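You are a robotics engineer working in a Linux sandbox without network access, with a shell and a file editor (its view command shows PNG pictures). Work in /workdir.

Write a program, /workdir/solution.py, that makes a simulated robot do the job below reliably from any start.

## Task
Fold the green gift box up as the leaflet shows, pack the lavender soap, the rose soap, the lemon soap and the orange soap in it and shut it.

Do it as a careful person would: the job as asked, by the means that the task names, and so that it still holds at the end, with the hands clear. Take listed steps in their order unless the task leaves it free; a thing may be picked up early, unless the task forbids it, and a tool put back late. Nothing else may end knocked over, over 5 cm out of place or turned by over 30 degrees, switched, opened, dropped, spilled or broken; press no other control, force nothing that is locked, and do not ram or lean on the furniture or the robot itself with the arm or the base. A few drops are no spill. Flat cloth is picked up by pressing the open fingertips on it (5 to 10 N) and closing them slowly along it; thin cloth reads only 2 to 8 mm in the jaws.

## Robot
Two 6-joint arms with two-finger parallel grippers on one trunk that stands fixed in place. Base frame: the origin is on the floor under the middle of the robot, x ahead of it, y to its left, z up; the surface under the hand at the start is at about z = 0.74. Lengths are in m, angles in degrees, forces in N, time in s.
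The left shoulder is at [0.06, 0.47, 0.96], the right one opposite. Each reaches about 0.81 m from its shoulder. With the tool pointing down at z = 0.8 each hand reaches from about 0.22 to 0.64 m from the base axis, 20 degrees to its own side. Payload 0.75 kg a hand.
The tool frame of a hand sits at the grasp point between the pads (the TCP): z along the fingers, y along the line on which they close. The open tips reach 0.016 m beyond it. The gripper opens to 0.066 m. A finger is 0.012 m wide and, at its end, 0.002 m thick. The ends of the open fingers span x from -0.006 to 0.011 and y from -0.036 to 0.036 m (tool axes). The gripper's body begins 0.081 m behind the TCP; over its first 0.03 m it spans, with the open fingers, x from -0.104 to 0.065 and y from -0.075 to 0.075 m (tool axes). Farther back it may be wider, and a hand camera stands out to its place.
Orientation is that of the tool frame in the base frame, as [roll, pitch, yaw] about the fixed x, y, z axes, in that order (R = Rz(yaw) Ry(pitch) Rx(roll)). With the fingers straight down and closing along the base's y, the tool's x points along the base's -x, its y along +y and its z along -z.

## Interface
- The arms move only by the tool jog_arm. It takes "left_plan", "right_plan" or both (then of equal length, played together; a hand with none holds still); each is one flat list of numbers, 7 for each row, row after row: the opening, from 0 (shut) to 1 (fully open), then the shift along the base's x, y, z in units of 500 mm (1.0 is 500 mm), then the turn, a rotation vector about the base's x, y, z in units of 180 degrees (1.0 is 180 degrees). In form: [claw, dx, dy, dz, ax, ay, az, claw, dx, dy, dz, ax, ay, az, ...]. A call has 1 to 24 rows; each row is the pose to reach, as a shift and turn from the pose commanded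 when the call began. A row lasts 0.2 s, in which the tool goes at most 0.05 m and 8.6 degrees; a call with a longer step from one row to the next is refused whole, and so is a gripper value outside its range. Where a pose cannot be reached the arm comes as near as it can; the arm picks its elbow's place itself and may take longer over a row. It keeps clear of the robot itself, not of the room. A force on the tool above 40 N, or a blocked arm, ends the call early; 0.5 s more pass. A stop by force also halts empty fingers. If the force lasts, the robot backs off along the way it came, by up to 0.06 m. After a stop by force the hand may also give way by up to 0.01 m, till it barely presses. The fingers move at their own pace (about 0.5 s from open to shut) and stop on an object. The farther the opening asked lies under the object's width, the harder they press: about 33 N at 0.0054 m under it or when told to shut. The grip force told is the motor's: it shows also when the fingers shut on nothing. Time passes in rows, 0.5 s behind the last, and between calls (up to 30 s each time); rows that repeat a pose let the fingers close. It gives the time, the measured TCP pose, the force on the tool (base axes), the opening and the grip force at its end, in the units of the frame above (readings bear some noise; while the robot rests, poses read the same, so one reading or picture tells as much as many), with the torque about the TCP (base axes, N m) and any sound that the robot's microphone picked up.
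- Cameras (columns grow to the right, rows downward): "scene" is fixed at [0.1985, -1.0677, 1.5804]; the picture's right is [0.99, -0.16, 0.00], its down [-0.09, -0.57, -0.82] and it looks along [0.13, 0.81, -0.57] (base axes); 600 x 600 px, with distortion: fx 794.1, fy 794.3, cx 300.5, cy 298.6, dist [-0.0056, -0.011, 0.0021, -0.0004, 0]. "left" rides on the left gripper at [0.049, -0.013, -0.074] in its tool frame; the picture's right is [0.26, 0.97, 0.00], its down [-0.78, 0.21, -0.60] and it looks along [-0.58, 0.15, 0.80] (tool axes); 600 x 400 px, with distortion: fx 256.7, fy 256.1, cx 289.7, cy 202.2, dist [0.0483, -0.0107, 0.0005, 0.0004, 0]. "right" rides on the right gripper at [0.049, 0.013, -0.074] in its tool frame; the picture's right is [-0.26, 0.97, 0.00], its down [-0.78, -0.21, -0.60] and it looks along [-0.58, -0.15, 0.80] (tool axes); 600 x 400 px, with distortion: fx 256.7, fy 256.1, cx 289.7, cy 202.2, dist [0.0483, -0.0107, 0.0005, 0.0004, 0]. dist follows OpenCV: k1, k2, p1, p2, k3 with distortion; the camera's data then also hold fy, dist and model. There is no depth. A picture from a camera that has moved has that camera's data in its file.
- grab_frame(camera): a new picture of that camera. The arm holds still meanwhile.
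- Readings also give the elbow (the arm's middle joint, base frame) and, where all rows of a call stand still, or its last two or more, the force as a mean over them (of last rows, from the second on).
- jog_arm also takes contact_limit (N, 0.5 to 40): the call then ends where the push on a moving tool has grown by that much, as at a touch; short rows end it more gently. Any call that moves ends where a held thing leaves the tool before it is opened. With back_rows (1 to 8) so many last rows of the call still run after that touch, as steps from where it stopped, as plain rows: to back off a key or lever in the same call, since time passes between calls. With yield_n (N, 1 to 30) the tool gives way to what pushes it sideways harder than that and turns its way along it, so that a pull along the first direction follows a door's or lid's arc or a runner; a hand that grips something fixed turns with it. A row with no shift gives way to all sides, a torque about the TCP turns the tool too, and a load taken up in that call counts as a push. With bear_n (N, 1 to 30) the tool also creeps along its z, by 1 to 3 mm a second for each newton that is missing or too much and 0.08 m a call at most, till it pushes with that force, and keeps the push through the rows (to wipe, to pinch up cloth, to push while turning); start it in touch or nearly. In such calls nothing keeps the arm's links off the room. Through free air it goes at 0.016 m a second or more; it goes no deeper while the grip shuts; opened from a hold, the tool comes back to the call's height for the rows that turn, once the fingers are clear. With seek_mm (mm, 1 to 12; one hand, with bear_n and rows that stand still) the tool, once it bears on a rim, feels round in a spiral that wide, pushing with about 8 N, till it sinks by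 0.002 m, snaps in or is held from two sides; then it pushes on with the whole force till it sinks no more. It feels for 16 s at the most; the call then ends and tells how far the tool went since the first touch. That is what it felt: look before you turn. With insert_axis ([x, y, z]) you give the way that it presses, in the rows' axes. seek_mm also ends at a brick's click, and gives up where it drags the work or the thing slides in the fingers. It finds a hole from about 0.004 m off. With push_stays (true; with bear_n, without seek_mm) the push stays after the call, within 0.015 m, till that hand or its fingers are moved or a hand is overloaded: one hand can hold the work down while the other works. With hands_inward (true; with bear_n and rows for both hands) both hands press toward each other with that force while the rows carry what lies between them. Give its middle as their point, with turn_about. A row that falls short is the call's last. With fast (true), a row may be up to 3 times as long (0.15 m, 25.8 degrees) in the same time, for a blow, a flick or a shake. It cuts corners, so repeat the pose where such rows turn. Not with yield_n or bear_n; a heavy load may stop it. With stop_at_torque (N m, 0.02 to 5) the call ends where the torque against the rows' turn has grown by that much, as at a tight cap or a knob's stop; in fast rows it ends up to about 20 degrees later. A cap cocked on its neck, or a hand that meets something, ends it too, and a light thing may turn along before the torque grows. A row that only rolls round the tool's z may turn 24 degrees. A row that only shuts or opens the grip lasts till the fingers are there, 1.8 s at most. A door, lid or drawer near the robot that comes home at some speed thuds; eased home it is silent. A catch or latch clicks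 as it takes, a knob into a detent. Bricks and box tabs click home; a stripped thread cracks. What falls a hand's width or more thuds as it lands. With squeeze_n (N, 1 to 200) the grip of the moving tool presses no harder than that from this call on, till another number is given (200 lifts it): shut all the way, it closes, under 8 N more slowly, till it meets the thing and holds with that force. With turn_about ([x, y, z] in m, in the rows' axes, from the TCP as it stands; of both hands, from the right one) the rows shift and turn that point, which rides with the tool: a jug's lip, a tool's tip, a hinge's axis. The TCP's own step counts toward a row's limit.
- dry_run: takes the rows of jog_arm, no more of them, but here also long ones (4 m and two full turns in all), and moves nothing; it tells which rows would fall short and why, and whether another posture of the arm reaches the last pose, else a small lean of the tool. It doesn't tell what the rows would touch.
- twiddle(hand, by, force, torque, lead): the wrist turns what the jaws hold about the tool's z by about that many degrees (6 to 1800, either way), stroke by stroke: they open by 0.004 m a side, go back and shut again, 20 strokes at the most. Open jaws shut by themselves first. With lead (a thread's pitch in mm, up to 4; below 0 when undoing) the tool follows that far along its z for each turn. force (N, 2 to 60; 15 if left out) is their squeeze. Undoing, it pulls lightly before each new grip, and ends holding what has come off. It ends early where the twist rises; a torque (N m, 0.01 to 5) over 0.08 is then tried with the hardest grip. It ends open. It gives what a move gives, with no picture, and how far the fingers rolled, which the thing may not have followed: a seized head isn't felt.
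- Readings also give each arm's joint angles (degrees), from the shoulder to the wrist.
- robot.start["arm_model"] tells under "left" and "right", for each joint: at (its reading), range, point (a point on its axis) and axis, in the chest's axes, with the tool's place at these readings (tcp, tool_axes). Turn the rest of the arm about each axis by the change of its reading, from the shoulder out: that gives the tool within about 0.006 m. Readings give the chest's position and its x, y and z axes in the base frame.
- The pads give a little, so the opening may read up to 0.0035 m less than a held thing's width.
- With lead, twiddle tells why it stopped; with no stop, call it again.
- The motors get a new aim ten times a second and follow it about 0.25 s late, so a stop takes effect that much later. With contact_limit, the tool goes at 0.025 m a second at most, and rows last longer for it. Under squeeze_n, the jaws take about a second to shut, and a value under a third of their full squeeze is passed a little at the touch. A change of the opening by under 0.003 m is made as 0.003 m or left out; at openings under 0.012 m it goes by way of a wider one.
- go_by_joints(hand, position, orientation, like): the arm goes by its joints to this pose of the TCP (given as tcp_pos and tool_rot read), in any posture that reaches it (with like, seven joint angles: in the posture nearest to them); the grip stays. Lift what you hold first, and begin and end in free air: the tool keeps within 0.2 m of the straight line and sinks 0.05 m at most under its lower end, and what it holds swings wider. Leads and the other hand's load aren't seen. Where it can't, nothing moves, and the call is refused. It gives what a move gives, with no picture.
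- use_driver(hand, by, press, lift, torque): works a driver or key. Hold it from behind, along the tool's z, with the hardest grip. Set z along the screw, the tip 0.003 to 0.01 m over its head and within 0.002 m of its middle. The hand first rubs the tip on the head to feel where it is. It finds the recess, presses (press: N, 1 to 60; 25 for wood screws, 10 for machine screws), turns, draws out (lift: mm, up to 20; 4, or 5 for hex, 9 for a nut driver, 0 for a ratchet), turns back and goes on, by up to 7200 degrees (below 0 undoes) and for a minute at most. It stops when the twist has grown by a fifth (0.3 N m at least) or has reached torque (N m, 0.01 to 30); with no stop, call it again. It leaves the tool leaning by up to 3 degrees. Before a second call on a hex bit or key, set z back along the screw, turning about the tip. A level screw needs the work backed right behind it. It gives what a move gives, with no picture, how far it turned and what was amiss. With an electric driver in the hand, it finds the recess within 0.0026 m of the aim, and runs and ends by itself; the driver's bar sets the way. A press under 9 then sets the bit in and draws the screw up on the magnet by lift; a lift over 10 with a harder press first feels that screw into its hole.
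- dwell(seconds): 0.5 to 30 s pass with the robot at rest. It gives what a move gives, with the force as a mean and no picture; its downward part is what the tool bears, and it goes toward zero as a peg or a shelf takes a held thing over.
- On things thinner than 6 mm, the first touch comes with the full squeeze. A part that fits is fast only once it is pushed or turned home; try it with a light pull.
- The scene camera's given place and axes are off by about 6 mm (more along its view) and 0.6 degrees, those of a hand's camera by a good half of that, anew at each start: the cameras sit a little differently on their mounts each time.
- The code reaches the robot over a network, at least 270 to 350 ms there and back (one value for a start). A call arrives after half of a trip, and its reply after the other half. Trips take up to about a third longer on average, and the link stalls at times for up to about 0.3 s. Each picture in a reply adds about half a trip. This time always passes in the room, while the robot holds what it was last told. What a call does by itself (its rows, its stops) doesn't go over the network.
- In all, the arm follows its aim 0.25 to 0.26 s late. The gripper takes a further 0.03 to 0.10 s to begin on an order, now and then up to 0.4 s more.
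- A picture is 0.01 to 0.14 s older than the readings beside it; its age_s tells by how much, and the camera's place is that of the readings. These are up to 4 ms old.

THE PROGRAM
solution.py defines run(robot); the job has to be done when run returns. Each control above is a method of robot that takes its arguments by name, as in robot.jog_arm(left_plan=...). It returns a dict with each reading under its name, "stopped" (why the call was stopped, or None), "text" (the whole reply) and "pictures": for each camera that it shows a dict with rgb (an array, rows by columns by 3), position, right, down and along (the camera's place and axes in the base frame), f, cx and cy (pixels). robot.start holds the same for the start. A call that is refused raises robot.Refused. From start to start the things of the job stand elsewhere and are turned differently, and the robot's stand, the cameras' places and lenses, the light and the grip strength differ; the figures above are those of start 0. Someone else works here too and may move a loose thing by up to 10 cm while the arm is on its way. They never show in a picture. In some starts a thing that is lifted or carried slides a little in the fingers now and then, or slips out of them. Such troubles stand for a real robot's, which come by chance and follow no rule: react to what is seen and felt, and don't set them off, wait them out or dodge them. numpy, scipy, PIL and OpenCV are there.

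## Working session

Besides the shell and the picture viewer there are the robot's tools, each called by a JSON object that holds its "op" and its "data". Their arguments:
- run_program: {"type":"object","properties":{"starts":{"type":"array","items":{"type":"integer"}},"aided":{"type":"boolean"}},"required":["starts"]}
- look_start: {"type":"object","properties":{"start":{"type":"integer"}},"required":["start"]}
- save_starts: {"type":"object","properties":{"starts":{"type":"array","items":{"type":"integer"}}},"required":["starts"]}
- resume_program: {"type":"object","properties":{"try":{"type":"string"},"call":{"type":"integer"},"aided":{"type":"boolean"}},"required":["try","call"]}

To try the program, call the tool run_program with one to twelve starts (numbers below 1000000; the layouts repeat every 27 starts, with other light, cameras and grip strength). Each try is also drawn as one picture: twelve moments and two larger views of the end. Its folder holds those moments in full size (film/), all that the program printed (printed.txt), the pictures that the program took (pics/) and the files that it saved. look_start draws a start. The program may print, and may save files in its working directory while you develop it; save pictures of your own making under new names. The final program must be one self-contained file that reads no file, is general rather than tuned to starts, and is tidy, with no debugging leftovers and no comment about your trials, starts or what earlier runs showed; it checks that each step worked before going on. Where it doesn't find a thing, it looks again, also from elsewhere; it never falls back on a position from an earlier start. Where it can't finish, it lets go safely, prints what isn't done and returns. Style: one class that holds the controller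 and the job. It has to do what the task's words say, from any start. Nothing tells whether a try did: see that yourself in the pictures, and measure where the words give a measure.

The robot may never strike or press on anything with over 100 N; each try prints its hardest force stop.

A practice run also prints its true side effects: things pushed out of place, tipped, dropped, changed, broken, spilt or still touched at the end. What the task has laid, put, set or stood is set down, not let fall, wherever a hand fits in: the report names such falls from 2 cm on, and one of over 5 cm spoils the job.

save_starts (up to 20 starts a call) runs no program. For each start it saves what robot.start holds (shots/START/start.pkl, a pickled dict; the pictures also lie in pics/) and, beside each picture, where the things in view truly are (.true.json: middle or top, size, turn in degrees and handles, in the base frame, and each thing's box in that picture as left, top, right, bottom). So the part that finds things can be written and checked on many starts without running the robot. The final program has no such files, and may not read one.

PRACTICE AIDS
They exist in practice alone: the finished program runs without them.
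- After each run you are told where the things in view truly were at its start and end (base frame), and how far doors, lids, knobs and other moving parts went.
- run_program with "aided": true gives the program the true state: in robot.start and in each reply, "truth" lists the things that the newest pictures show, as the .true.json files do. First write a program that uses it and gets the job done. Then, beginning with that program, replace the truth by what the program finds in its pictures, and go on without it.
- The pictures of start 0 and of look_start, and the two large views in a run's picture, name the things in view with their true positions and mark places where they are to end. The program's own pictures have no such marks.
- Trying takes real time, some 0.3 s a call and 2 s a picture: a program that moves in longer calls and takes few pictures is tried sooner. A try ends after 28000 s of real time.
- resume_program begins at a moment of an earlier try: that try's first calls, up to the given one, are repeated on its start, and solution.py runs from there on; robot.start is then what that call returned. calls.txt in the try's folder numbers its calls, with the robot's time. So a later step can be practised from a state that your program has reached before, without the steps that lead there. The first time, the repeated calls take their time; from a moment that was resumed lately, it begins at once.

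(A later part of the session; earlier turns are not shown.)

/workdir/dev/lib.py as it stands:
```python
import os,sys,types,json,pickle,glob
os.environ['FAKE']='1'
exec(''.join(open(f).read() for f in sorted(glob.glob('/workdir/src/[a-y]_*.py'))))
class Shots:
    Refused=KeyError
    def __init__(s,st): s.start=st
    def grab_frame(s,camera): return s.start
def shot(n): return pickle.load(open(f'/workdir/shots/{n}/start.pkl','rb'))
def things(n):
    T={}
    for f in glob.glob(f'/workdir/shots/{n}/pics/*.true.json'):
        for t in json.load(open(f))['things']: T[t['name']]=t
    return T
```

```bash
cd /workdir && for s in 5 7 13; do echo "##### 058 $s"; awk '/^== 7 /{p=1} /^== saved 8/{p=0} p' runs/058_start$s/log.txt | head -30 | cut -c1-170; done
```

```text
##### 058 5
== 7 fold the inner wall down
LOOK 24 r 403,-6,6 err -4,2,0 mis .06 fw=51/51 wt=31/24 iw=7/15 ls=83/82 lfe=82/83 lbe=88/88 rs=84/82 rfe=86/88 rbe=89/90 
LOOK 25 l 403,-5,6 err -4,4,0 mis .01 fw=50/51 wt=31/24 iw=7/15 ls=83/82 lfe=82/83 lbe=88/88 rs=83/82 rfe=86/88 rbe=91/90 
   closed L -2,29,32 lag 2,2,-3 d 4,-4,0 ls=92 lbe=85 fw=51 lfe=89 wt=24 rs=92 rbe=85 iw=15 rfe=89 
   rolled R -39,33 lag 4,2,7 d 4,-4,0 fw=90 wt=69 iw=53 
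   (43.4,1.3) R -39,28 lag 3,2,6 d 4,-4,0 iw=57 
   (36.2,1.4) R -32,19 lag 2,-1,1 d 4,-4,0 wt=74 rbe=87 iw=69 
   (28.1,1.9) R -26,14 lag 2,-1,0 d 4,-1,0 wt=84 iw=72 
   (22.3,1.4) R -21,13 lag 1,0,0 d 4,1,0 ls=90 lbe=88 wt=74 iw=93 
   (15.7,1.7) R -15,12 lag 0,0,-1 d 3,0,0 wt=70 iw=104 
   (8.8,10.3) R -9,15 lag 1,1,1 d 4,-3,1 lbe=85 iw=110 tilt 1
   (8.8,10.1) R -8,13 lag 0,1,3 d 4,-3,0  tilt 1
LOOK 26 l 402,-5,6 err -4,2,1 mis .05 fw=89/90 wt=68/70 iw=112/110 ls=90/89 lfe=82/90 lbe=88/85 rs=90/91 rfe=86/90 rbe=91/87 tilt 1
   8 L -63,-65,54 lag 3,4,-1 d 4,-3,-1  tilt 1
   12 L -63,-62,51 lag 2,6,-4 d 4,-3,-1  tilt 1
   16 L -63,-62,51 lag 3,6,-4 d 4,-3,-1  
   19 L -63,-62,51 lag 3,7,-5 d 5,-3,-1  
      HEARD jog_arm {'heard': 'click, click'}
   opened R 42,-69,20 lag 0,-1,-2 d 5,-3,-1 wt=80 rs=90 iw=99 
   leftit L -63,-61,49 lag 3,8,-6 d 5,-3,-1  
LOOK 27 lr 402,-7,6 err -5,1,1 mis .02/.08/.07/.18/.18 fw=89/90 wt=90/80 iw=90/99 ls=89/89 lfe=85/90 lbe=85/85 rs=91/90 rfe=86/90 rbe=87/87 
##### 058 7
== 7 fold the inner wall down
LOOK 24 r 402,-2,10 err -2,7,1 mis .06 fw=51/51 wt=30/32 iw=4/1 ls=83/82 lfe=84/85 lbe=88/89 rs=83/82 rfe=85/87 rbe=90/90 
LOOK 25 l 402,-2,10 err -2,8,1 mis .01 fw=51/51 wt=30/32 iw=4/1 ls=82/82 lfe=83/85 lbe=88/89 rs=83/82 rfe=84/87 rbe=91/90 
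   closed L 1,33,31 lag 2,3,-3 d 0,-8,-1 iw=1 rfe=89 wt=32 fw=51 lbe=85 rs=92 lfe=89 rbe=85 ls=92 
   rolled R -40,33 lag 4,2,7 d 1,-8,-1 iw=49 wt=72 fw=90 
   (43.2,0.4) R -39,28 lag 2,2,5 d 1,-8,-1 iw=54 
   (36.6,1.4) R -32,20 lag 2,-1,2 d 1,-8,-1 iw=65 wt=76 lbe=87 rbe=87 
   (28.0,1.9) R -25,15 lag 2,-1,1 d 1,-5,-1 wt=89 
   (22.0,1.7) R -20,13 lag 1,-1,0 d 1,-4,0 iw=88 wt=78 
   (14.4,5.6) R -15,13 lag 1,0,0 d 1,-3,-1 iw=105 wt=69 lbe=90 rbe=90 
   (8.4,20.0) R -11,14 lag -1,2,0 d 0,-3,-1 iw=111 
   (8.4,20.0) R -10,14 lag -1,2,4 d 0,-3,0  tilt 1
LOOK 26 l 401,0,10 err -2,4,1 mis .11 fw=89/90 wt=68/70 iw=112/110 ls=85/90 lfe=85/90 lbe=88/89 rs=87/91 rfe=84/90 rbe=91/90 tilt 1
   8 L -60,-65,55 lag 3,2,0 d 2,-5,-1 ls=90 tilt 2
   12 L -60,-64,55 lag 3,3,-1 d 2,-5,-1  tilt 2
   16 L -59,-63,54 lag 3,4,-2 d 2,-5,-1 iw=105 wt=76 
   19 L -59,-62,53 lag 3,5,-2 d 2,-5,-1 iw=101 wt=80 
      HEARD jog_arm {'heard': 'click, click'}
   opened R 44,-68,19 lag -1,-1,-3 d 2,-5,-1 iw=98 wt=82 
   leftit L -59,-62,53 lag 3,5,-2 d 2,-5,-1  
LOOK 27 lr 404,1,10 err 0,6,1 mis .02/.08/.06/.16/.16 fw=89/89 wt=90/82 iw=90/96 ls=90/90 lfe=85/90 lbe=88/89 rs=92/90 rfe=85/90 rbe=89/90 
##### 058 13
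== 7 fold the inner wall down
LOOK 27 r 403,-1,11 err 5,-9,-1 mis .06 fw=52/51 wt=26/33 iw=8/1 ls=83/83 lfe=84/85 lbe=85/87 rs=84/83 rfe=86/87 rbe=90/90 
LOOK 28 l 405,1,12 err 7,-7,-1 mis .02 fw=50/51 wt=27/33 iw=9/1 ls=86/83 lfe=84/85 lbe=85/87 rs=84/83 rfe=86/87 rbe=93/90 
   closed L 17,17,31 lag 7,4,-3 d -9,9,1 rbe=75 lbe=82 iw=1 rs=92 ls=85 wt=33 rfe=89 fw=51 lfe=85 
   rolled R -39,34 lag 4,1,8 d -10,9,1 iw=48 ls=87 wt=72 fw=90 lfe=94 
   (41.6,1.3) R -37,23 lag 1,0,1 d -10,9,1 iw=59 
   (36.8,2.5) R -30,17 lag 0,-2,-1 d -10,9,1 iw=68 wt=76 
   (27.8,3.7) R -23,15 lag 4,-4,1 d -8,11,2 rbe=80 iw=77 wt=80 rfe=92 
   (20.8,2.5) R -19,10 lag 1,-2,-3 d -8,15,1 rbe=88 iw=94 wt=75 rfe=90 lfe=91 
   (15.2,1.6) R -14,10 lag 0,-1,-3 d -8,15,1 iw=104 wt=70 
   (8.4,19.4) R -10,11 lag 0,2,-3 d -8,15,1 iw=111 tilt 1
   (8.4,19.6) R -9,11 lag 1,1,4 d -7,14,2  
LOOK 29 l 403,1,11 err 8,-11,-2 mis .06 fw=92/90 wt=68/71 iw=112/109 ls=90/88 lfe=84/90 lbe=85/82 rs=89/91 rfe=86/90 rbe=93/88 tilt 1
   8 L -51,-79,55 lag 7,3,0 d -5,12,1 iw=108 wt=73 tilt 1
   12 L -53,-76,50 lag 6,6,-5 d -5,13,1  tilt 1
   16 L -53,-75,50 lag 6,6,-6 d -5,13,1  tilt 1
   19 L -51,-75,50 lag 7,7,-5 d -5,13,1 iw=104 wt=76 
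      HEARD jog_arm {'heard': 'click, click'}
   opened R 48,-89,19 lag 0,-1,-3 d -5,13,2 iw=98 wt=81 
   leftit L -52,-74,49 lag 7,8,-7 d -5,13,2  
LOOK 30 lr 401,3,12 err 6,-10,-1 mis .02/.11/.07/.16/.16 fw=89/90 wt=90/81 iw=90/98 ls=89/89 lfe=85/90 lbe=81/82 rs=91/90 rfe=86/90 rbe=88/88 
```

```bash
cd /workdir && echo 3; awk '/^== 8 /{p=1} p' runs/059_start3/log.txt | head -22 | cut -c1-230; echo 20; awk '/^== 8 /{p=1} p' runs/059_start20/log.txt | cut -c1-190
```

```text
3
== 8 fold the back wall up
LOOK 30 lr 401,34,8 err -1,3,0 mis .05 lbe=89/88 rbe=90/91 
LOOK 31 lr 401,52,8 err -1,3,0 mis .04 lbe=89/88 rbe=90/91 
BAD 32 lr 400,75,8 err -1,4,0 mis .06 lbe=88/88 rbe=90/91 
LOOK 33 lr 400,74,8 err -1,4,0 mis .06 lbe=88/88 rbe=90/91 
LOOK 34 lr 400,90,8 err -1,4,0 mis .06 lbe=89/88 rbe=89/91 
LOOK 35 lr 400,97,8 err -1,4,0 mis .06 lbe=89/88 rbe=90/91 
LOOK 36 l 410,69,8 err 9,-24,1 mis .02 lbe=89/88 rbe=90/91 
   SHORT left hand out of reach, approached as far as the arm can: row 3 (row 3: joint 2 at its end (1 is at the shoulder); short by 0.006 m and 0.0 degrees)
Trying to fold the back wall up: a row fell short
RECOVER t 742.5 1116:raise_back|1094:grasp|275:go|269:move
While letting go: the left hand does not reach [430.  -2. 842.]
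While letting go: the left hand does not reach [431.  -2. 843.]
LOOK 37 lr 401,94,8 err 0,2,0 mis .07/.21/.05 b=3/0 lbe=89/88 rbe=90/91 
LOOK 38 l 406,69,9 err 5,-24,1 mis .02 lbe=89/88 rbe=90/91 
   ('grip',2.0) L 0,-73,18 lag 2,3,-10 d 1,5,0 iw=13 wt=0 ls=83 rs=82 
Trying to fold the back wall up: the front wall is not between the fingers
RECOVER t 765.6 1116:raise_back|1098:grasp
   SHORT left hand out of reach, approached as far as the arm can: row 3 (row 3: the arm is stretched; short by 0.012 m and 3.0 degrees)
Looking again: a row fell short
      HEARD jog_arm {'heard': 'thud'}
BAD 39 lr 435,123,0 err -8,-9,15 mis .31 lbe=87/88 rbe=90/90 
20
== 8 fold the back wall up
LOOK 30 lr 401,30,6 err 2,-2,0 mis .02 lbe=82/82 rbe=82/83 
LOOK 31 lr 400,57,5 err 2,-2,0 mis .02 lbe=81/82 rbe=81/83 
LOOK 32 lr 401,77,5 err 2,-3,0 mis .02 lbe=81/82 rbe=82/83 
LOOK 33 lr 401,96,6 err 2,-3,0 mis .02 lbe=81/82 rbe=82/83 
LOOK 34 l 401,95,5 err 2,-4,0 mis .01 lbe=81/82 rbe=82/83 
   ('grip',8.6) L 4,-77,26 lag 2,-1,4 d -1,5,0  
   held L 5,71,153 lag -13,-1,5 d -14,30,2 bw=80 rbe=89 lbe=89 l=2 b=80 
LOOK 35 lr 389,78,10 err 2,-7,0 mis .03/.03/.03 b=36/35 bw=37/80 lbe=85/87 rbe=87/89 
== saved 9 t 787.9 real 885
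== 9 fold the right lid wing
   learn [-7.1] chi 41
BAD 36 lr 382,-197,8 err 34,-154,24 mis .67 b=24/28 bw=48/80 lbe=85/87 rbe=87/89 
LOOK 37 lr 347,-58,-16 err -1,-15,0 mis .03 b=28/28 bw=28/80 lbe=87/87 rbe=88/89 
LOOK 38 lr 392,-155,-15 err 4,-3,0 mis .02 b=29/30 bw=29/30 lbe=87/88 rbe=88/89 
LOOK 39 l 320,-172,-13 err 3,-4,0 mis .02 b=30/30 bw=30/30 lbe=87/88 rbe=87/89 
Trying to fold the right lid wing: stopped in row 5 (left hand): the force on the tool passed its limit at 40 N (the readings are from after the stop); the commanded pose is now the measured
RECOVER t 847.1 1131:fold_on_lid|910:fold_over|876:pry|269:move
LOOK 40 lr 323,-170,-12 err 4,-3,0 mis .04/.03/.02 b=29/30 bw=30/30 lbe=89/88 rbe=88/89 
LOOK 41 lr 404,39,-8 err 4,-3,0 mis .02 b=31/30 bw=31/30 lbe=88/88 rbe=90/88 
LOOK 42 lr 409,82,-7 err 5,-3,0 mis .03 b=30/30 bw=31/30 lbe=88/88 rbe=89/88 
LOOK 43 lr 406,91,-6 err 5,-3,0 mis .03 b=30/30 bw=31/30 lbe=88/88 rbe=89/88 
LOOK 44 l 405,92,-6 err 4,-3,0 mis .01 b=30/30 bw=30/30 lbe=89/88 rbe=89/88 
   ('grip',8.6) L 2,-48,90 lag -1,0,-2 d -3,5,0 bw=30 wt=89 iw=92 l=0 b=30 
   held L 3,93,150 lag 2,-1,0 d 0,8,1 bw=91 rbe=92 lbe=91 b=91 
LOOK 45 lr 390,69,8 err 4,-4,0 mis .02/.03/.02 b=41/40 bw=41/40 lbe=88/88 rbe=90/90 
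LOOK 46 lr 384,-131,4 err 4,-3,0 mis .02 b=37/37 bw=37/37 lbe=87/88 rbe=89/90 
LOOK 47 lr 388,-160,4 err 4,-3,0 mis .02 b=37/37 bw=37/37 lbe=87/87 rbe=90/90 
LOOK 48 l 374,-175,4 err 3,-3,0 mis .02 b=37/37 bw=36/37 lbe=87/87 rbe=89/89 
   preload L 39,0 lag -1,5,1 d -3,3,0 bw=37 rbe=89 wt=87 lbe=87 b=37 
   3 L 36,5 lag 0,4,3 d -5,3,0 rlw=8 
   6 L 36,3 lag 0,5,-3 d -5,3,0 rlw=4 
   10 L 35,9 lag -1,6,0 d -5,4,1 rlw=12 
   13 L 35,6 lag 1,7,-6 d -4,5,1 rlw=8 
   16 L 33,10 lag -2,8,-5 d -3,5,1 rlw=16 
   19 L 33,11 lag -1,8,-8 d -3,5,1  
   22 L 33,12 lag -1,8,-10 d -3,5,1  
   26 L 30,18 lag -3,8,-7 d -3,5,1 rlw=26 
LOOK 49 l 374,-174,5 err 3,-4,0 mis .02 b=37/37 bw=37/37 lbe=87/87 rbe=89/89 rlw=7/10 
   under L 37,5 lag 7,1,5 d -3,4,0 rlw=16 
   up L 8,29 lag 12,4,7 d -2,4,1 rlw=75 
   arc L -21,15 lag 5,1,4 d -3,4,1 rlw=150 
   2 L -23,12 lag 3,1,1 d -3,4,1 rlw=157 
LOOK 50 l 375,-175,6 err 4,-5,0 mis .02/.02/.19 b=37/37 bw=37/37 lbe=86/87 rbe=89/89 rlw=100/101 
LOOK 51 lr 375,-173,6 err 4,-2,0 mis .02 b=37/37 bw=37/37 lbe=88/87 rbe=90/89 rlw=103/101 
== saved 10 t 1076.9 real 1209
== 10 fold the left lid wing
LOOK 52 r 417,-193,5 err 4,-4,0 mis .02 b=37/37 bw=37/36 lbe=88/87 rbe=90/89 rlw=103/101 
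   preload R 36,3 lag 4,4,4 d -3,7,-1 rlw=101 
   3 R 35,6 lag 2,5,3 d -3,8,-1 llw=6 
   6 R 34,11 lag 2,7,5 d -3,9,-1 llw=12 
   10 R 34,13 lag 2,6,4 d -3,9,-1 llw=17 
   13 R 33,16 lag 2,7,3 d -3,9,-1 llw=20 
   16 R 31,19 lag 2,6,4 d -3,9,-1 llw=26 
LOOK 53 r 422,-182,3 err 6,-5,1 mis .02 b=37/36 bw=37/36 lbe=88/87 llw=9/7 rbe=90/89 rlw=101/101 
   under R 37,1 lag -8,3,2 d -6,5,-1 llw=7 
   up R 6,20 lag -11,6,-2 d -6,5,-1 llw=72 
   arc R -19,14 lag -6,6,3 d -6,5,-1 llw=152 
LOOK 54 r 420,-181,2 err 5,-4,0 mis .02/.02/.19 b=37/36 bw=37/36 lbe=88/87 llw=95/96 rbe=90/89 rlw=102/101 
LOOK 55 lr 419,-180,2 err 3,-3,0 mis .03 b=36/36 bw=36/36 lbe=88/87 llw=96/96 rbe=90/89 rlw=104/101 
== saved 11 t 1156.9 real 1299
== 11 fold the lid flap
LOOK 56 lr 406,-154,4 err 3,-3,0 mis .02 b=36/36 bw=36/36 lbe=88/87 llw=96/96 rbe=90/89 rlw=104/101 
LOOK 57 l 389,-148,5 err 2,-4,0 mis .02 b=36/36 bw=37/36 lbe=88/87 llw=96/96 rbe=90/89 rlw=102/101 
   preload L 34,1 lag 5,-5,2 d -8,-2,-2 llw=96 
   3 L 33,7 lag 7,-3,4 d -12,-4,-4 lf=10 
   6 L 26,18 lag 10,-9,13 d -14,-7,-4 lf=27 
LOOK 58 l 371,-153,3 err 3,-3,1 mis .02 b=35/36 bw=37/36 lf=9/9 lbe=88/87 llw=96/96 rbe=90/89 rlw=103/101 
   under L 37,1 lag 3,8,1 d -3,3,-1 lf=9 
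   up L 2,18 lag 3,6,-4 d -5,0,-2 lf=82 
   arc L -10,20 lag 3,4,-5 d -5,0,-2 lf=115 
LOOK 59 l 370,-157,1 err 3,-3,0 mis .02/.02/.03 b=37/36 bw=37/36 lf=64/63 lbe=88/87 llw=96/96 rbe=89/89 rlw=103/101 
LOOK 60 lr 370,-156,0 err 3,-3,0 mis .03 b=36/36 bw=37/36 lf=61/63 lbe=88/87 llw=96/96 rbe=89/89 rlw=104/101 
== saved 12 t 1226.3 real 1377
== 12 set the tray down
LOOK 61 r 371,-158,0 err 4,-4,0 mis .02 b=37/36 bw=37/36 lf=61/63 lbe=88/87 llw=96/96 rbe=87/89 rlw=104/101 
   ('grip',8.6) R 5,-35,108 lag 1,0,0 d -4,5,0 iw=94 lf=63 
LOOK 62 lr 360,-35,8 err 4,-2,0 mis .03 bw=37/36 lf=62/63 lbe=88/87 llw=98/96 rbe=88/89 rlw=104/101 
== saved 13 t 1250.9 real 1402
== 13 pack the lavender soap
   soap lav 459,-352,-1(5,-3,-1)
   ('soap',39.4) R 53,-330,4 lag -3,0,-2 d -4,3,0 b=0 
LOOK 63 r 360,-35,8 err 4,-2,0 mis .03 bw=37/37 lf=62/63 lbe=88/87 llw=98/96 rbe=88/89 rlw=104/101 
   soap lav 392,-1,9(5,-3,0)
== saved 14 t 1274.9 real 1425
== 14 pack the rose soap
   soap ros 380,-351,0(4,-2,0)
   ('soap',39.4) R -24,-320,3 lag -1,-1,-3 d -3,3,0 rbe=85 
LOOK 64 r 360,-35,8 err 4,-2,0 mis .03 bw=37/37 lf=62/63 lbe=88/87 llw=98/96 rbe=88/85 rlw=104/101 
   soap ros 314,-10,7(5,-4,0)
== saved 15 t 1299.4 real 1447
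== 15 pack the lemon soap
   soap lem 541,-350,0(5,-2,0)
   ('soap',39.4) R 139,-340,4 lag -2,1,-2 d -4,4,0  
LOOK 65 r 359,-33,8 err 4,-2,0 mis .03 bw=37/37 lf=62/63 lbe=88/87 llw=98/96 rbe=88/85 rlw=104/101 
   soap lem 395,-54,8(4,-3,0)
== saved 16 t 1324.6 real 1468
== 16 pack the orange soap
   soap ora 301,-352,0(4,-3,0)
   ('soap',39.4) R -97,-309,5 lag -1,0,-1 d -4,2,0  
LOOK 66 r 359,-34,8 err 5,-2,0 mis .05 bw=37/37 lf=62/63 lbe=88/87 llw=98/96 rbe=88/85 rlw=104/101 
   soap ora 326,-63,8(5,-3,0)
== saved 17 t 1348.5 real 1488
== 17 shut the lid
   (60,2,112,55) L 157,137 lag 0,1,-3 d -4,-7,1 l=3 
   (80,4,100) L 101,145 lag 1,2,-3 d -4,6,0 bw=79 l=6 
   (88,4,42) L 83,89 lag -1,2,-3 d -4,6,0 bw=88 rbe=89 lbe=90 
   (90,20,42) L 70,86 lag 0,4,-4 d -4,6,0 bw=91 l=18 
   (90,40,42) L 55,80 lag 1,3,-4 d -4,5,0 l=39 
   (90,52,42) L 49,75 lag 1,3,-3 d -4,5,0 l=51 
   (90,62,42) L 45,70 lag 1,4,-2 d -4,6,0 l=59 
   (62,45) R -71,115 lag 0,0,3 d -4,2,-1  
   (69,50) R -74,96 lag 1,3,4 d -4,2,-1 l=67 
   (70,80) R -71,84 lag 1,0,4 d -4,2,0 bw=88 l=72 lf=70 
   (70,112) R -60,79 lag 2,-2,3 d -4,6,0 bw=85 l=76 lf=86 
   (76,110) R -63,64 lag 2,-1,2 d -3,6,0 l=81 lf=92 
   (80,105) R -63,54 lag 1,2,2 d -3,6,0 l=84 
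   80 R -43,72 lag 0,-1,0 d -4,2,-1  
   85 R -45,63 lag 0,-2,1 d -4,1,-1 l=88 
   90 R -44,52 lag 0,0,1 d -4,1,-1 bw=88 l=93 lf=86 
   2 R -45,49 lag -1,-1,-2 d -4,1,-1  
LOOK 67 lr 359,-35,7 err 4,-2,0 mis .06/.06/.41/.45 bw=86/88 l=91/95 lf=70/85 lbe=88/90 llw=98/96 rbe=88/90 rlw=104/100 
   soaps lav 391,2,9(4,0,1) ros 313,-9,7(3,-2,0) lem 399,-54,9(8,-2,1) ora 326,-63,8(5,-6,0)
== saved 18 t 1426.4 real 1593
ALL DONE
```

```bash
cd /workdir && awk '/^== 8 /{p=1} p' runs/059_start9/log.txt | grep -v "^BAD [45][2-9]\|^BAD 6[0-4]\|^BAD 5" | cut -c1-190 | head -120
```

```text
== 8 fold the back wall up
LOOK 31 lr 408,26,6 err 6,0,0 mis .02 lbe=88/89 rbe=90/90 
LOOK 32 lr 403,71,6 err 6,0,0 mis .02 lbe=88/89 rbe=89/90 
LOOK 33 lr 402,91,5 err 6,0,0 mis .02 lbe=88/89 rbe=89/90 
LOOK 34 lr 402,100,5 err 6,0,0 mis .02 lbe=88/89 rbe=89/90 
LOOK 35 l 402,100,5 err 6,-1,0 mis .01 lbe=88/89 rbe=89/90 
   ('grip',8.7) L 10,-75,24 lag 3,2,3 d -6,6,0 rbe=90 
   held L 12,84,152 lag -7,-1,4 d -13,17,2 bw=84 b=84 
LOOK 36 lr 392,74,10 err 6,-1,0 mis .02/.02/.02 bw=38/38 lbe=87/88 rbe=87/89 
== saved 9 t 834.5 real 928
== 9 fold the right lid wing
LOOK 37 lr 397,106,12 err 6,0,0 mis .02 bw=36/37 lbe=87/88 rbe=88/89 
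LOOK 38 l 397,105,11 err 6,-1,0 mis .01 bw=36/37 lbe=87/88 rbe=87/89 
   ('grip',8.4) L 7,-75,20 lag 1,4,-1 d -6,7,0 bw=36 iw=92 b=1 
   held L 8,73,151 lag -11,1,3 d -8,30,5 bw=82 b=82 
LOOK 39 lr 392,78,13 err 5,-1,0 mis .02/.02/.02 bw=38/38 lbe=87/88 rbe=87/89 
LOOK 40 lr 402,-156,3 err 7,-1,0 mis .03 bw=30/31 lbe=83/84 rbe=87/89 
BAD 41 l 383,-181,0 err -3,-19,-3 mis .82 b=-0/32 bw=29/32 lbe=83/84 rbe=87/89 
Trying to fold the right lid wing: the box is not as it was
RECOVER t 933.8 1131:fold_on_lid|910:fold_over|872:pry|534:look
Looking again: the box is not to be seen
Trying to fold the right lid wing: the box is not to be seen
RECOVER t 1005.6 1130:fold_on_lid|1115:raise_back|733:bring|657:survey
Looking again: the box is not to be seen
LOOK 65 lr 403,-37,11 err 6,25,4 mis .16 b=-0/32 bw=20/32 lbe=82/84 rbe=86/88 
LOOK 66 lr 407,59,21 err 6,0,0 mis .02 bw=33/34 lbe=83/84 rbe=87/88 
LOOK 67 lr 401,100,22 err 6,0,0 mis .02 bw=33/34 lbe=83/84 rbe=87/88 
LOOK 68 l 401,100,22 err 6,-1,0 mis .01 bw=34/34 lbe=83/84 rbe=88/88 
   ('grip',8.4) L 6,-76,19 lag 1,2,-3 d -5,5,0 lbe=84 bw=34 wt=86 iw=95 b=0 
   held L 8,96,149 lag 2,0,-1 d -7,7,0 lbe=110 bw=91 b=91 rbe=111 
LOOK 69 lr 387,63,9 err 6,-1,0 mis .02/.02/.02 b=41/41 bw=41/41 lbe=87/88 rbe=88/89 
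BAD 70 lr 396,-188,5 err 10,-135,-3 mis .69 b=37/38 bw=45/41 lbe=87/88 rbe=88/89 
LOOK 71 lr 392,-53,9 err 6,0,0 mis .03 b=38/38 bw=38/41 lbe=88/88 rbe=88/89 
LOOK 72 lr 397,-103,10 err 8,1,0 mis .03 b=38/38 bw=38/41 lbe=88/88 rbe=88/88 
LOOK 73 lr 396,-131,10 err 8,1,0 mis .02 b=37/37 bw=37/37 lbe=88/88 rbe=88/88 
LOOK 74 lr 395,-147,9 err 8,1,0 mis .03 b=37/37 bw=38/37 lbe=88/88 rbe=88/88 
LOOK 75 l 392,-157,9 err 8,-1,0 mis .01 b=38/38 bw=37/38 lbe=88/88 rbe=87/88 
   preload L 39,0 lag -1,4,0 d -8,2,0 lbe=88 bw=38 wt=83 b=37 rbe=88 
   3 L 35,6 lag -2,6,4 d -9,3,1 rlw=10 
   6 L 35,3 lag -1,6,-3 d -9,3,1 rlw=4 
   10 L 32,3 lag -3,6,-6 d -10,3,1  
   13 L 32,10 lag -4,6,-2 d -10,3,1 rlw=15 
   16 L 31,9 lag -2,7,-6 d -10,3,1  
   19 L 30,12 lag -4,8,-6 d -9,4,1 rlw=20 
   22 L 29,15 lag -4,8,-6 d -9,4,1 rlw=23 
   26 L 28,16 lag -3,8,-8 d -9,4,1  
LOOK 76 l 390,-164,11 err 8,-2,0 mis .02 b=38/38 bw=36/38 lbe=88/88 rbe=86/88 rlw=6/9 
   under L 37,4 lag 8,0,4 F 16,33 d -7,3,0 rlw=14 
   up L 8,26 lag 12,4,4 d -7,3,0 rlw=76 
   arc L -19,17 lag 7,-1,6 d -7,3,0 rlw=142 
   2 L -21,14 lag 4,-1,2 d -7,3,0 rlw=155 
LOOK 77 l 391,-163,12 err 8,0,0 mis .02/.02/.17 b=38/38 bw=38/38 lbe=88/88 rbe=87/88 rlw=99/100 
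LOOK 78 lr 391,-161,11 err 8,2,0 mis .03 b=38/38 bw=38/38 lbe=88/88 rbe=89/88 rlw=103/100 
== saved 10 t 1325.3 real 1450
== 10 fold the left lid wing
LOOK 79 r 416,-173,12 err 8,2,1 mis .02 b=38/37 bw=38/37 lbe=88/88 rbe=89/88 rlw=103/82 
   preload R 36,3 lag 3,7,4 d -10,2,-2 llw=2 rlw=82 
   3 R 34,9 lag 2,10,6 d -11,4,-3 llw=10 
   6 R 33,15 lag 2,11,10 d -12,4,-3 llw=19 
   10 R 31,19 lag 4,10,10 d -12,4,-3 llw=25 
LOOK 80 r 429,-176,10 err 8,2,1 mis .02 b=37/37 bw=38/37 lbe=88/88 llw=8/7 rbe=89/88 rlw=102/72 
   under R 38,3 lag -9,5,4 d -9,0,-1 llw=7 rlw=72 
   up R 6,19 lag -11,6,-3 d -10,2,-2 llw=65 
   arc R -19,14 lag -7,6,3 d -10,2,-2 llw=153 
LOOK 81 r 428,-174,8 err 9,2,0 mis .03/.03/.16 b=37/37 bw=38/37 lbe=88/88 llw=95/96 rbe=89/88 rlw=102/73 
LOOK 82 lr 428,-174,8 err 9,2,0 mis .04 b=37/37 bw=37/37 lbe=88/88 llw=96/96 rbe=89/88 rlw=100/73 
== saved 11 t 1407.8 real 1539
== 11 fold the lid flap
LOOK 83 lr 415,-159,8 err 9,3,0 mis .03 b=36/37 bw=37/36 lbe=88/88 llw=96/96 rbe=88/88 rlw=84/73 
LOOK 84 l 406,-152,9 err 9,0,0 mis .02 b=36/37 bw=37/36 lbe=88/88 llw=96/96 rbe=88/88 rlw=83/80 
   preload L 34,1 lag 4,-5,1 d -13,-4,-2 llw=96 rlw=80 
   3 L 32,8 lag 6,-4,5 d -16,-6,-3 lf=11 
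   6 L 25,17 lag 8,-9,12 d -17,-10,-4 lf=23 
LOOK 85 l 395,-161,7 err 9,1,1 mis .02 b=36/37 bw=37/37 lf=7/6 lbe=88/88 llw=96/96 rbe=88/88 rlw=83/80 
   under L 38,0 lag 2,8,0 d -10,-1,-2 lf=6 
Trying to fold the lid flap: stopped in row 11 (left hand): the force on the tool passed its limit at 40 N (the readings are from after the stop); the commanded pose is now the measured one
RECOVER t 1462.5 1131:fold_on_lid|919:fold_over|269:move|319:play
LOOK 86 lr 390,-168,3 err 9,2,0 mis .07/.03/.03 b=36/37 bw=37/37 lf=6/8 lbe=88/88 llw=96/96 rbe=89/88 rlw=83/80 
LOOK 87 l 387,-157,3 err 9,0,0 mis .02 b=37/37 bw=37/37 lf=7/8 lbe=88/88 llw=96/96 rbe=89/88 rlw=83/80 
   preload L 35,0 lag 2,-4,1 d -13,-3,-2 lf=9 
   3 L 25,15 lag 7,-10,13 d -19,-9,-4 lf=31 
   6 L 13,20 lag 4,-22,16 d -19,-9,-4 lf=54 
LOOK 88 l 372,-160,1 err 10,0,1 mis .02 b=37/37 bw=37/37 lf=26/26 lbe=88/88 llw=96/96 rbe=89/88 rlw=83/80 
   under L 32,0 lag 2,3,1 d -10,0,-1 lf=26 
   up L 0,19 lag 1,5,-2 d -10,0,-1 lf=95 
   arc L -10,22 lag 2,4,-3 d -10,0,-1 lf=120 
LOOK 89 l 372,-160,1 err 9,0,1 mis .02/.02/.04 b=37/37 bw=38/37 lf=67/66 lbe=88/88 llw=96/96 rbe=87/88 rlw=82/80 
LOOK 90 lr 372,-160,1 err 9,1,0 mis .03 b=37/37 bw=38/37 lf=65/66 lbe=88/88 llw=96/96 rbe=88/88 rlw=83/80 
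== saved 12 t 1540.2 real 1690
== 12 set the tray down
LOOK 91 r 372,-159,1 err 9,1,0 mis .02 b=36/37 bw=38/37 lf=65/66 lbe=88/88 llw=96/96 rbe=89/88 rlw=83/80 
   ('grip',8.4) R 10,-31,107 lag 1,-1,0 d -9,-1,0 iw=97 lf=66 
LOOK 92 lr 361,-36,8 err 9,1,0 mis .03 bw=37/38 lf=65/66 lbe=88/88 llw=98/96 rbe=86/88 rlw=82/80 
== saved 13 t 1566.4 real 1716
== 13 pack the lavender soap
   soap lav 543,-349,1(11,0,1)
   ('soap',39.3) R 148,-336,3 lag -1,-2,-3 d -9,1,-1 b=0 
LOOK 93 r 360,-35,8 err 8,2,0 mis .03 bw=37/38 lf=65/66 lbe=88/88 llw=98/96 rbe=86/88 rlw=82/80 
   soap lav 393,2,8(8,1,0)
== saved 14 t 1593.9 real 1742
== 14 pack the rose soap
   soap ros 380,-351,0(12,-1,0)
   ('soap',39.3) R -20,-317,4 lag -1,-1,-2 d -7,1,0 rbe=85 
LOOK 94 r 360,-34,9 err 7,2,0 mis .04 bw=37/38 lf=65/66 lbe=88/88 llw=98/96 rbe=86/85 rlw=82/80 
   soap ros 321,-8,8(9,1,0)
== saved 15 t 1620.8 real 1767
== 15 pack the lemon soap
   soap lem 462,-350,0(12,0,0)
   ('soap',39.3) R 62,-329,3 lag -1,-2,-3 d -7,0,0 lbe=85 
LOOK 95 r 360,-34,9 err 7,1,0 mis .04 bw=37/38 lf=65/66 lbe=88/85 llw=98/96 rbe=86/85 rlw=82/80 
   soap lem 399,-51,8(9,1,0)
== saved 16 t 1647.3 real 1792
== 16 pack the orange soap
   soap ora 302,-349,0(13,0,0)
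   ('soap',39.3) R -96,-304,5 lag 0,-1,-1 d -7,0,0  
LOOK 96 r 360,-33,9 err 7,1,0 mis .06 bw=37/38 lf=65/66 lbe=88/85 llw=98/96 rbe=86/85 rlw=82/80 
   soap ora 327,-62,8(9,1,0)
== saved 17 t 1673.8 real 1816
== 17 shut the lid
   (60,2,112,55) L 155,139 lag 1,-1,-1 d -7,-11,0  
```

```bash
cd /workdir && cat dev/fake.py | head -90; cat dev/rs.sh; cat dev/ov.py; ls runs/059_start9 | head -30
```

```text
exec(open('dev/lib.py').read()); exec(open('dev/check.py').read()); np.set_printoptions(precision=0,suppress=True,linewidth=200)
TP=json.load(open('dev/true_pose.json')); LOW=[]
class Fake(GiftBoxPacker):
    worst={}; check=False
    def joints(s,h): return s.goal[h] if h in s.goal else GiftBoxPacker.joints(s,h)
    def width(s,h):
        w=s.opening.get(h,66); n=sys._getframe(1).f_code.co_name
        return {'pick_up':39,'put_down':39,'grasp':9,'tuck_front':9,'where':w,'pinch':3}.get(n,w)
    def wait(s,t): pass
    def snap(s,*a): pass
    def note(s,*a,**k): pass
    def feel(s,*a): pass
    def sight_fingers(s,*a): pass
    def anchor(s,h,p): s.goal[h]=s.aim[h]=s.inverse(h,*p[:2],s.chain[h]['zero'])
    def play(s,steps,o):
        for h in steps[0]: s.aim[h]=steps[-1][h][0]
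    def grab(s,c): return {'bare':0}
    def sample(s,v,f,p): return np.ones(len(p))
    def search(s,v): s.box[:]=s.b0
    def soaps_in(s,v,floor=0):
        return {k:p.copy() for k,p in s.true.items()}
    def put_down(s,spot,*a):
        k=min(s.true,key=lambda k:np.linalg.norm(s.true[k][:2]-s.carried[:2])); s.log.append(f'{k[:2]}>{spot[0]:.0f}'); GiftBoxPacker.put_down(s,spot,*a); s.true[k]=spot.copy()
    def press(s,poses,force,height=3):
        GiftBoxPacker.press(s,poses,force,height); s.drag=None
        if height>3: h=list(poses)[0]; s.drag=min(s.true,key=lambda k:np.linalg.norm(s.true[k][:2]-s.tip(h)[:2]))
    def release(s,*h):
        if getattr(s,'drag',None): s.true[s.drag][:2]=s.tip(h[0])[:2]; s.log.append('drag'+h[0][0]); s.drag=None
        GiftBoxPacker.release(s,*h)
    def explain(s,v,g,*a): s.angles.update(g[0] if g else {}); return True
    def flush(s,tag):
        if s.worst: print('  ',tag,{k:v for k,v in s.worst.items() if v[0]<(35 if k=='hh' else 25)})
        s.worst={}
    def move(s,ways,pace=22,free=(),forces=None,**o):
        rows={h:s.trace(h,w,pace) for h,w in ways.items()}; n=max(map(len,rows.values()),default=1)
        fr=sys._getframe(1)
        while fr.f_code.co_name in('go','press','release','hold','bear','rest','draw','slide','steer'): fr=fr.f_back
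        for k in sorted(set(range(0,n,2))|{n-1}) if s.check else []:
            st={h:rows[h][min(k,len(rows[h])-1)] if h in rows else (s.goal[h],s.opening[h]) for h in HANDS}
            P={h:(*s.forward(h,q)[:2],w) for h,(q,w) in st.items()}
            if s.stage>0 and fr.f_code.co_name not in('approach','pick_up','put_down','pack'):
                for h in P: c=np.vstack(cloud(h,P[h])); c=c[c[:,2]<TABLE+30]; LOW.append(c[np.argsort(c[:,1])[:3]])
            for key,v in clear(s,P,s.angles,{h:q for h,(q,w) in st.items()}).items():
                if v<s.worst.get(key,[999])[0]: s.worst[key]=(round(v),fr.f_code.co_name,fr.f_lineno)
        for h in rows:
            for q,w in rows[h]:
                m=np.degrees(np.minimum(q-s.chain[h]['limits'][:,0],s.chain[h]['limits'][:,1]-q))
                if m.min()<s.worst.get(h[0]+'lim',[999])[0]: s.worst[h[0]+'lim']=(round(m.min()),int(m.argmin()),fr.f_code.co_name,fr.f_lineno)
        GiftBoxPacker.move(s,ways,pace,(),forces,**o)
def make(n):
    s=Fake(Shots(shot(n))); s.b0=np.array(TP[str(n)] if isinstance(TP,dict) else TP[n],float)*[1000,1000,1]; s.log=[]; s.worst={}; s.stage=0
    s.true={k[:-5]:np.array([t['centre'][0]*1000,t['centre'][1]*1000,(t['yaw']+90)%180-90]) for k,t in things(n).items() if k.endswith('soap') and 'goal' not in k and 'centre' in t}
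    s.true.setdefault('lavender',np.array([300,-250,0.])); return s
if sys.argv[1]=='park':
    for n in range(27):
        s=make(n); s.check=len(sys.argv)>2
        try: s.begin(); s.bring((355,30,8),(10,12,4))
        except RuntimeError as e: s.log.append('!!'+str(e))
        print(n,*s.log); s.check and s.flush('')
elif sys.argv[1]!='none':
    s=make(7); first=int(sys.argv[1])
    for s.stage,(what,f,*_) in enumerate(s.steps()):
        s.check=s.stage>=first; f()
        if s.check: print('==',what); s.flush('')
        s.worst={}; _[0]()
    if LOW: L=np.vstack(LOW); print([ (x,L[(L[:,0]>=x)&(L[:,0]<x+50),1].min(initial=0).round()) for x in range(200,600,50)])
# rs.sh RUN STAGE: resume call numbers
cd /workdir; for d in runs/$1*; do t=$(grep "== saved $2 " $d/log.txt | awk '{print $5}'); [ -n "$t" ] && echo $d $(grep " $(printf %.1f $t) s dwell" $d/calls.txt); done
"""overlay of saved looks: python3 dev/ov.py RUN_startN/n ... (red: truth with fitted offsets, yellow: fit, cyan: edges)"""
exec(open('/workdir/dev/lib.py').read())
from PIL import Image
np.set_printoptions(precision=1,suppress=True,linewidth=200)
class S(GiftBoxPacker):
    def note(s,misfits=None,fits=None,**k):
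        if misfits: s.mis,s.fits=misfits,fits
    def joints(s,h): return s.q
def load(a):
    r,st,n=a.split('/'); d=pickle.load(open(f'/workdir/runs/{r}_start{st}/v{int(n):03d}.pkl','rb'))
    s=S.__new__(S); s.chain,s.white=d['chain'],d['white']; s.state,s.doubt,s.angles,s.locked=[x.copy() for x in d['pre']]; V=[]
    for c,p,q in d['views']:
        p={**p,'rgb':cv2.imdecode(p['rgb'],1)}; s.q=q; s.robot=Shots({'pictures':{c:p}}); V.append(s.grab(c))
    return s,d,V
def draw(s,v,state,ang,truth):
    p=v['picture']; im=np.clip(p['rgb']*(220/np.percentile(p['rgb'],95)),0,255).astype(np.uint8)
    K=np.array([[p['f'],0,p['cx']],[0,p['fy'],p['cy']],[0,0,1]]); tr=state.copy(); tr[BOX]=truth[0]
    for px,col in ((s.lines(v,s.seen_from(v,tr,truth[1]),1)[2],(255,0,0)),(s.lines(v,s.seen_from(v,state,ang),1)[2],(255,255,0)),(v['cuts'],(255,0,255)),(v['edges'],(0,255,255))):
        if len(px):
            for x,y in cv2.projectPoints(np.c_[px/p['f'],np.ones(len(px))],np.zeros(3),np.zeros(3),K,np.array(p['dist'],float))[0][:,0]:
                if abs(x)<2e3 and abs(y)<2e3: cv2.circle(im,(int(round(x)),int(round(y))),1,col,-1)
    return im
if __name__=='__main__':
  T=[]
  for a in sys.argv[1:]:
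    s,d,V=load(a); s.explain(V,*d['args']); st,_,an=s.fits[int(np.argmin(s.mis))]
    print(a,st[BOX]-d['truth'][0],np.round(s.mis,2).tolist(),st[3:15],' '.join(f"{k}={v:.0f}/{d['truth'][1].get(k,0):.0f}" for k,v in an.items() if abs(v)>3 and k not in s.locked))
    T+=[draw(s,v,st,an,d['truth']) for v in V]
  T+=[0*T[0]]*(len(T)%2 if len(T)>1 else 0)
  Image.fromarray(np.vstack([np.hstack(T[i:i+2]) for i in range(0,len(T),2)])).save('/workdir/dev/v.png')
calls.txt
film
film.png
log.txt
pics
printed.txt
solution.py
st_1325.3.pkl
st_1407.8.pkl
st_1540.2.pkl
st_1566.4.pkl
st_1593.9.pkl
st_1620.8.pkl
st_1647.3.pkl
st_167.2.pkl
st_1673.8.pkl
st_1804.0.pkl
st_287.4.pkl
st_369.0.pkl
st_460.2.pkl
st_52.8.pkl
st_543.4.pkl
st_630.7.pkl
st_720.2.pkl
st_834.5.pkl
v001.pkl
v002.pkl
v003.pkl
v004.pkl
v005.pkl
```

```bash
cd /workdir && cat dev/check.py dev/lib.py; grep -n "" runs/059_start14/calls.txt | awk '$3>=625 && $3<=640' | cut -c1-200 | head; tail -3 runs/059_start14/calls.txt | cut -c1-300
```

```text
from scipy.spatial import cKDTree
def _box(x,y,z,d=9):
    g=[np.linspace(a,b,max(2,int(abs(b-a)/d)+2)) for a,b in (x,y,z)]
    P=np.stack(np.meshgrid(*g,indexing='ij'),-1); m=np.ones(P.shape[:3],bool); m[1:-1,1:-1,1:-1]=False
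    return P[m]
def _finger(t):
    return [(x,y,16-t) for x in np.linspace(max(-30,-1-.364*t),min(28,8+.176*t),3) for y in (.096*t,min(27,2+.477*t))]
_FING=np.array([p for t in range(0,88,4) for p in _finger(t)])
def _body(h):
    c=-13 if h=='left' else 13
    return np.vstack([_box((-35,20),(-75,75),(-100,-72)),_box((45,65),(c-14,c+14),(-97,-75)),_box((20,45),(c-8,c+8),(-110,-95)),_box((-115,-60),(-21,21),(-140,-90)),_box((-60,-35),(-15,15),(-130,-105)),_box((-32,28),(-30,30),(-235,-100),12)])
_BODY={h:_body(h) for h in HANDS}
def cloud(h,pose,q=None,s=None):
    p,R,w=pose
    f=np.vstack([(_FING+[0,w/2,0])*[1,k,1] for k in (1,-1)])@R.T+p
    b=_BODY[h]@R.T+p
    if q is not None:
        wr=p-200*R[:,2]; ax=s.forward(h,q)[2][3:,3]; ax=ax*np.sign(ax@(np.array([60,470 if h=='left' else -470,1100])-wr))
        e1=np.cross(ax,[0,0,1]); e1/=np.linalg.norm(e1); e2=np.cross(ax,e1)
        b=np.vstack([b]+[wr+np.arange(-20,300,20)[:,None]*ax+30*(np.cos(a)*e1+np.sin(a)*e2) for a in np.arange(8)*np.pi/4])
    return f,b
def _fill(o):
    o=np.array(o,np.float32); lo,hi=o.min(0),o.max(0)
    g=[(u,v) for u in np.arange(lo[0],hi[0],7) for v in np.arange(lo[1],hi[1],7) if cv2.pointPolygonTest(o,(float(u),float(v)),False)>0]
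    e=[a+(b-a)*k for a,b in zip(o,np.roll(o,1,0)) for k in np.arange(0,1,4/np.linalg.norm(b-a))]
    P=np.array(g+e); return np.c_[P,0*P[:,0]]
_PAN={n:_fill(p[3]) for n,p in PANELS.items()}
def boxcloud(s,angles,skip=()):
    return np.vstack([s.world(_PAN[n]@R.T+t) for n,(R,t) in folded(angles).items() if n not in skip])
def platform(P):
    d=np.maximum(np.c_[P[:,0]-175,0*P[:,0],np.maximum(P[:,2]-850,780-P[:,2])],0); return np.linalg.norm(d,axis=1).min()
def reach(h,pose): return 600-np.linalg.norm(pose[0]-200*pose[1][:,2]-[60,470 if h=='left' else -470,960])
def clear(s,poses,angles,qs=None):
    """clearances: hands, and for each hand reach, platform, body to card/table"""
    C={h:cloud(h,p,qs and qs[h],s) for h,p in poses.items()}; out={}
    if len(C)==2: out['hh']=cKDTree(np.vstack(C['left'])).query(np.vstack(C['right']))[0].min()
    T=cKDTree(boxcloud(s,angles))
    for h,(f,b) in C.items():
        out[h[0]+'reach']=reach(h,poses[h]); out[h[0]+'plat']=platform(np.vstack([f,b])); out[h[0]+'body']=min(T.query(b)[0].min(),b[:,2].min()-TABLE)
        if qs: out[h[0]+'j5']=abs(np.degrees(qs[h][4]))
    return out
import os,sys,types,json,pickle,glob
os.environ['FAKE']='1'
exec(''.join(open(f).read() for f in sorted(glob.glob('/workdir/src/[a-y]_*.py'))))
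class Shots:
    Refused=KeyError
    def __init__(s,st): s.start=st
    def grab_frame(s,camera): return s.start
def shot(n): return pickle.load(open(f'/workdir/shots/{n}/start.pkl','rb'))
def things(n):
    T={}
    for f in glob.glob(f'/workdir/shots/{n}/pics/*.true.json'):
        for t in json.load(open(f))['things']: T[t['name']]=t
    return T
368 783.6 s jog_arm
369 783.9 s grab_frame
370 784.4 s grab_frame
```

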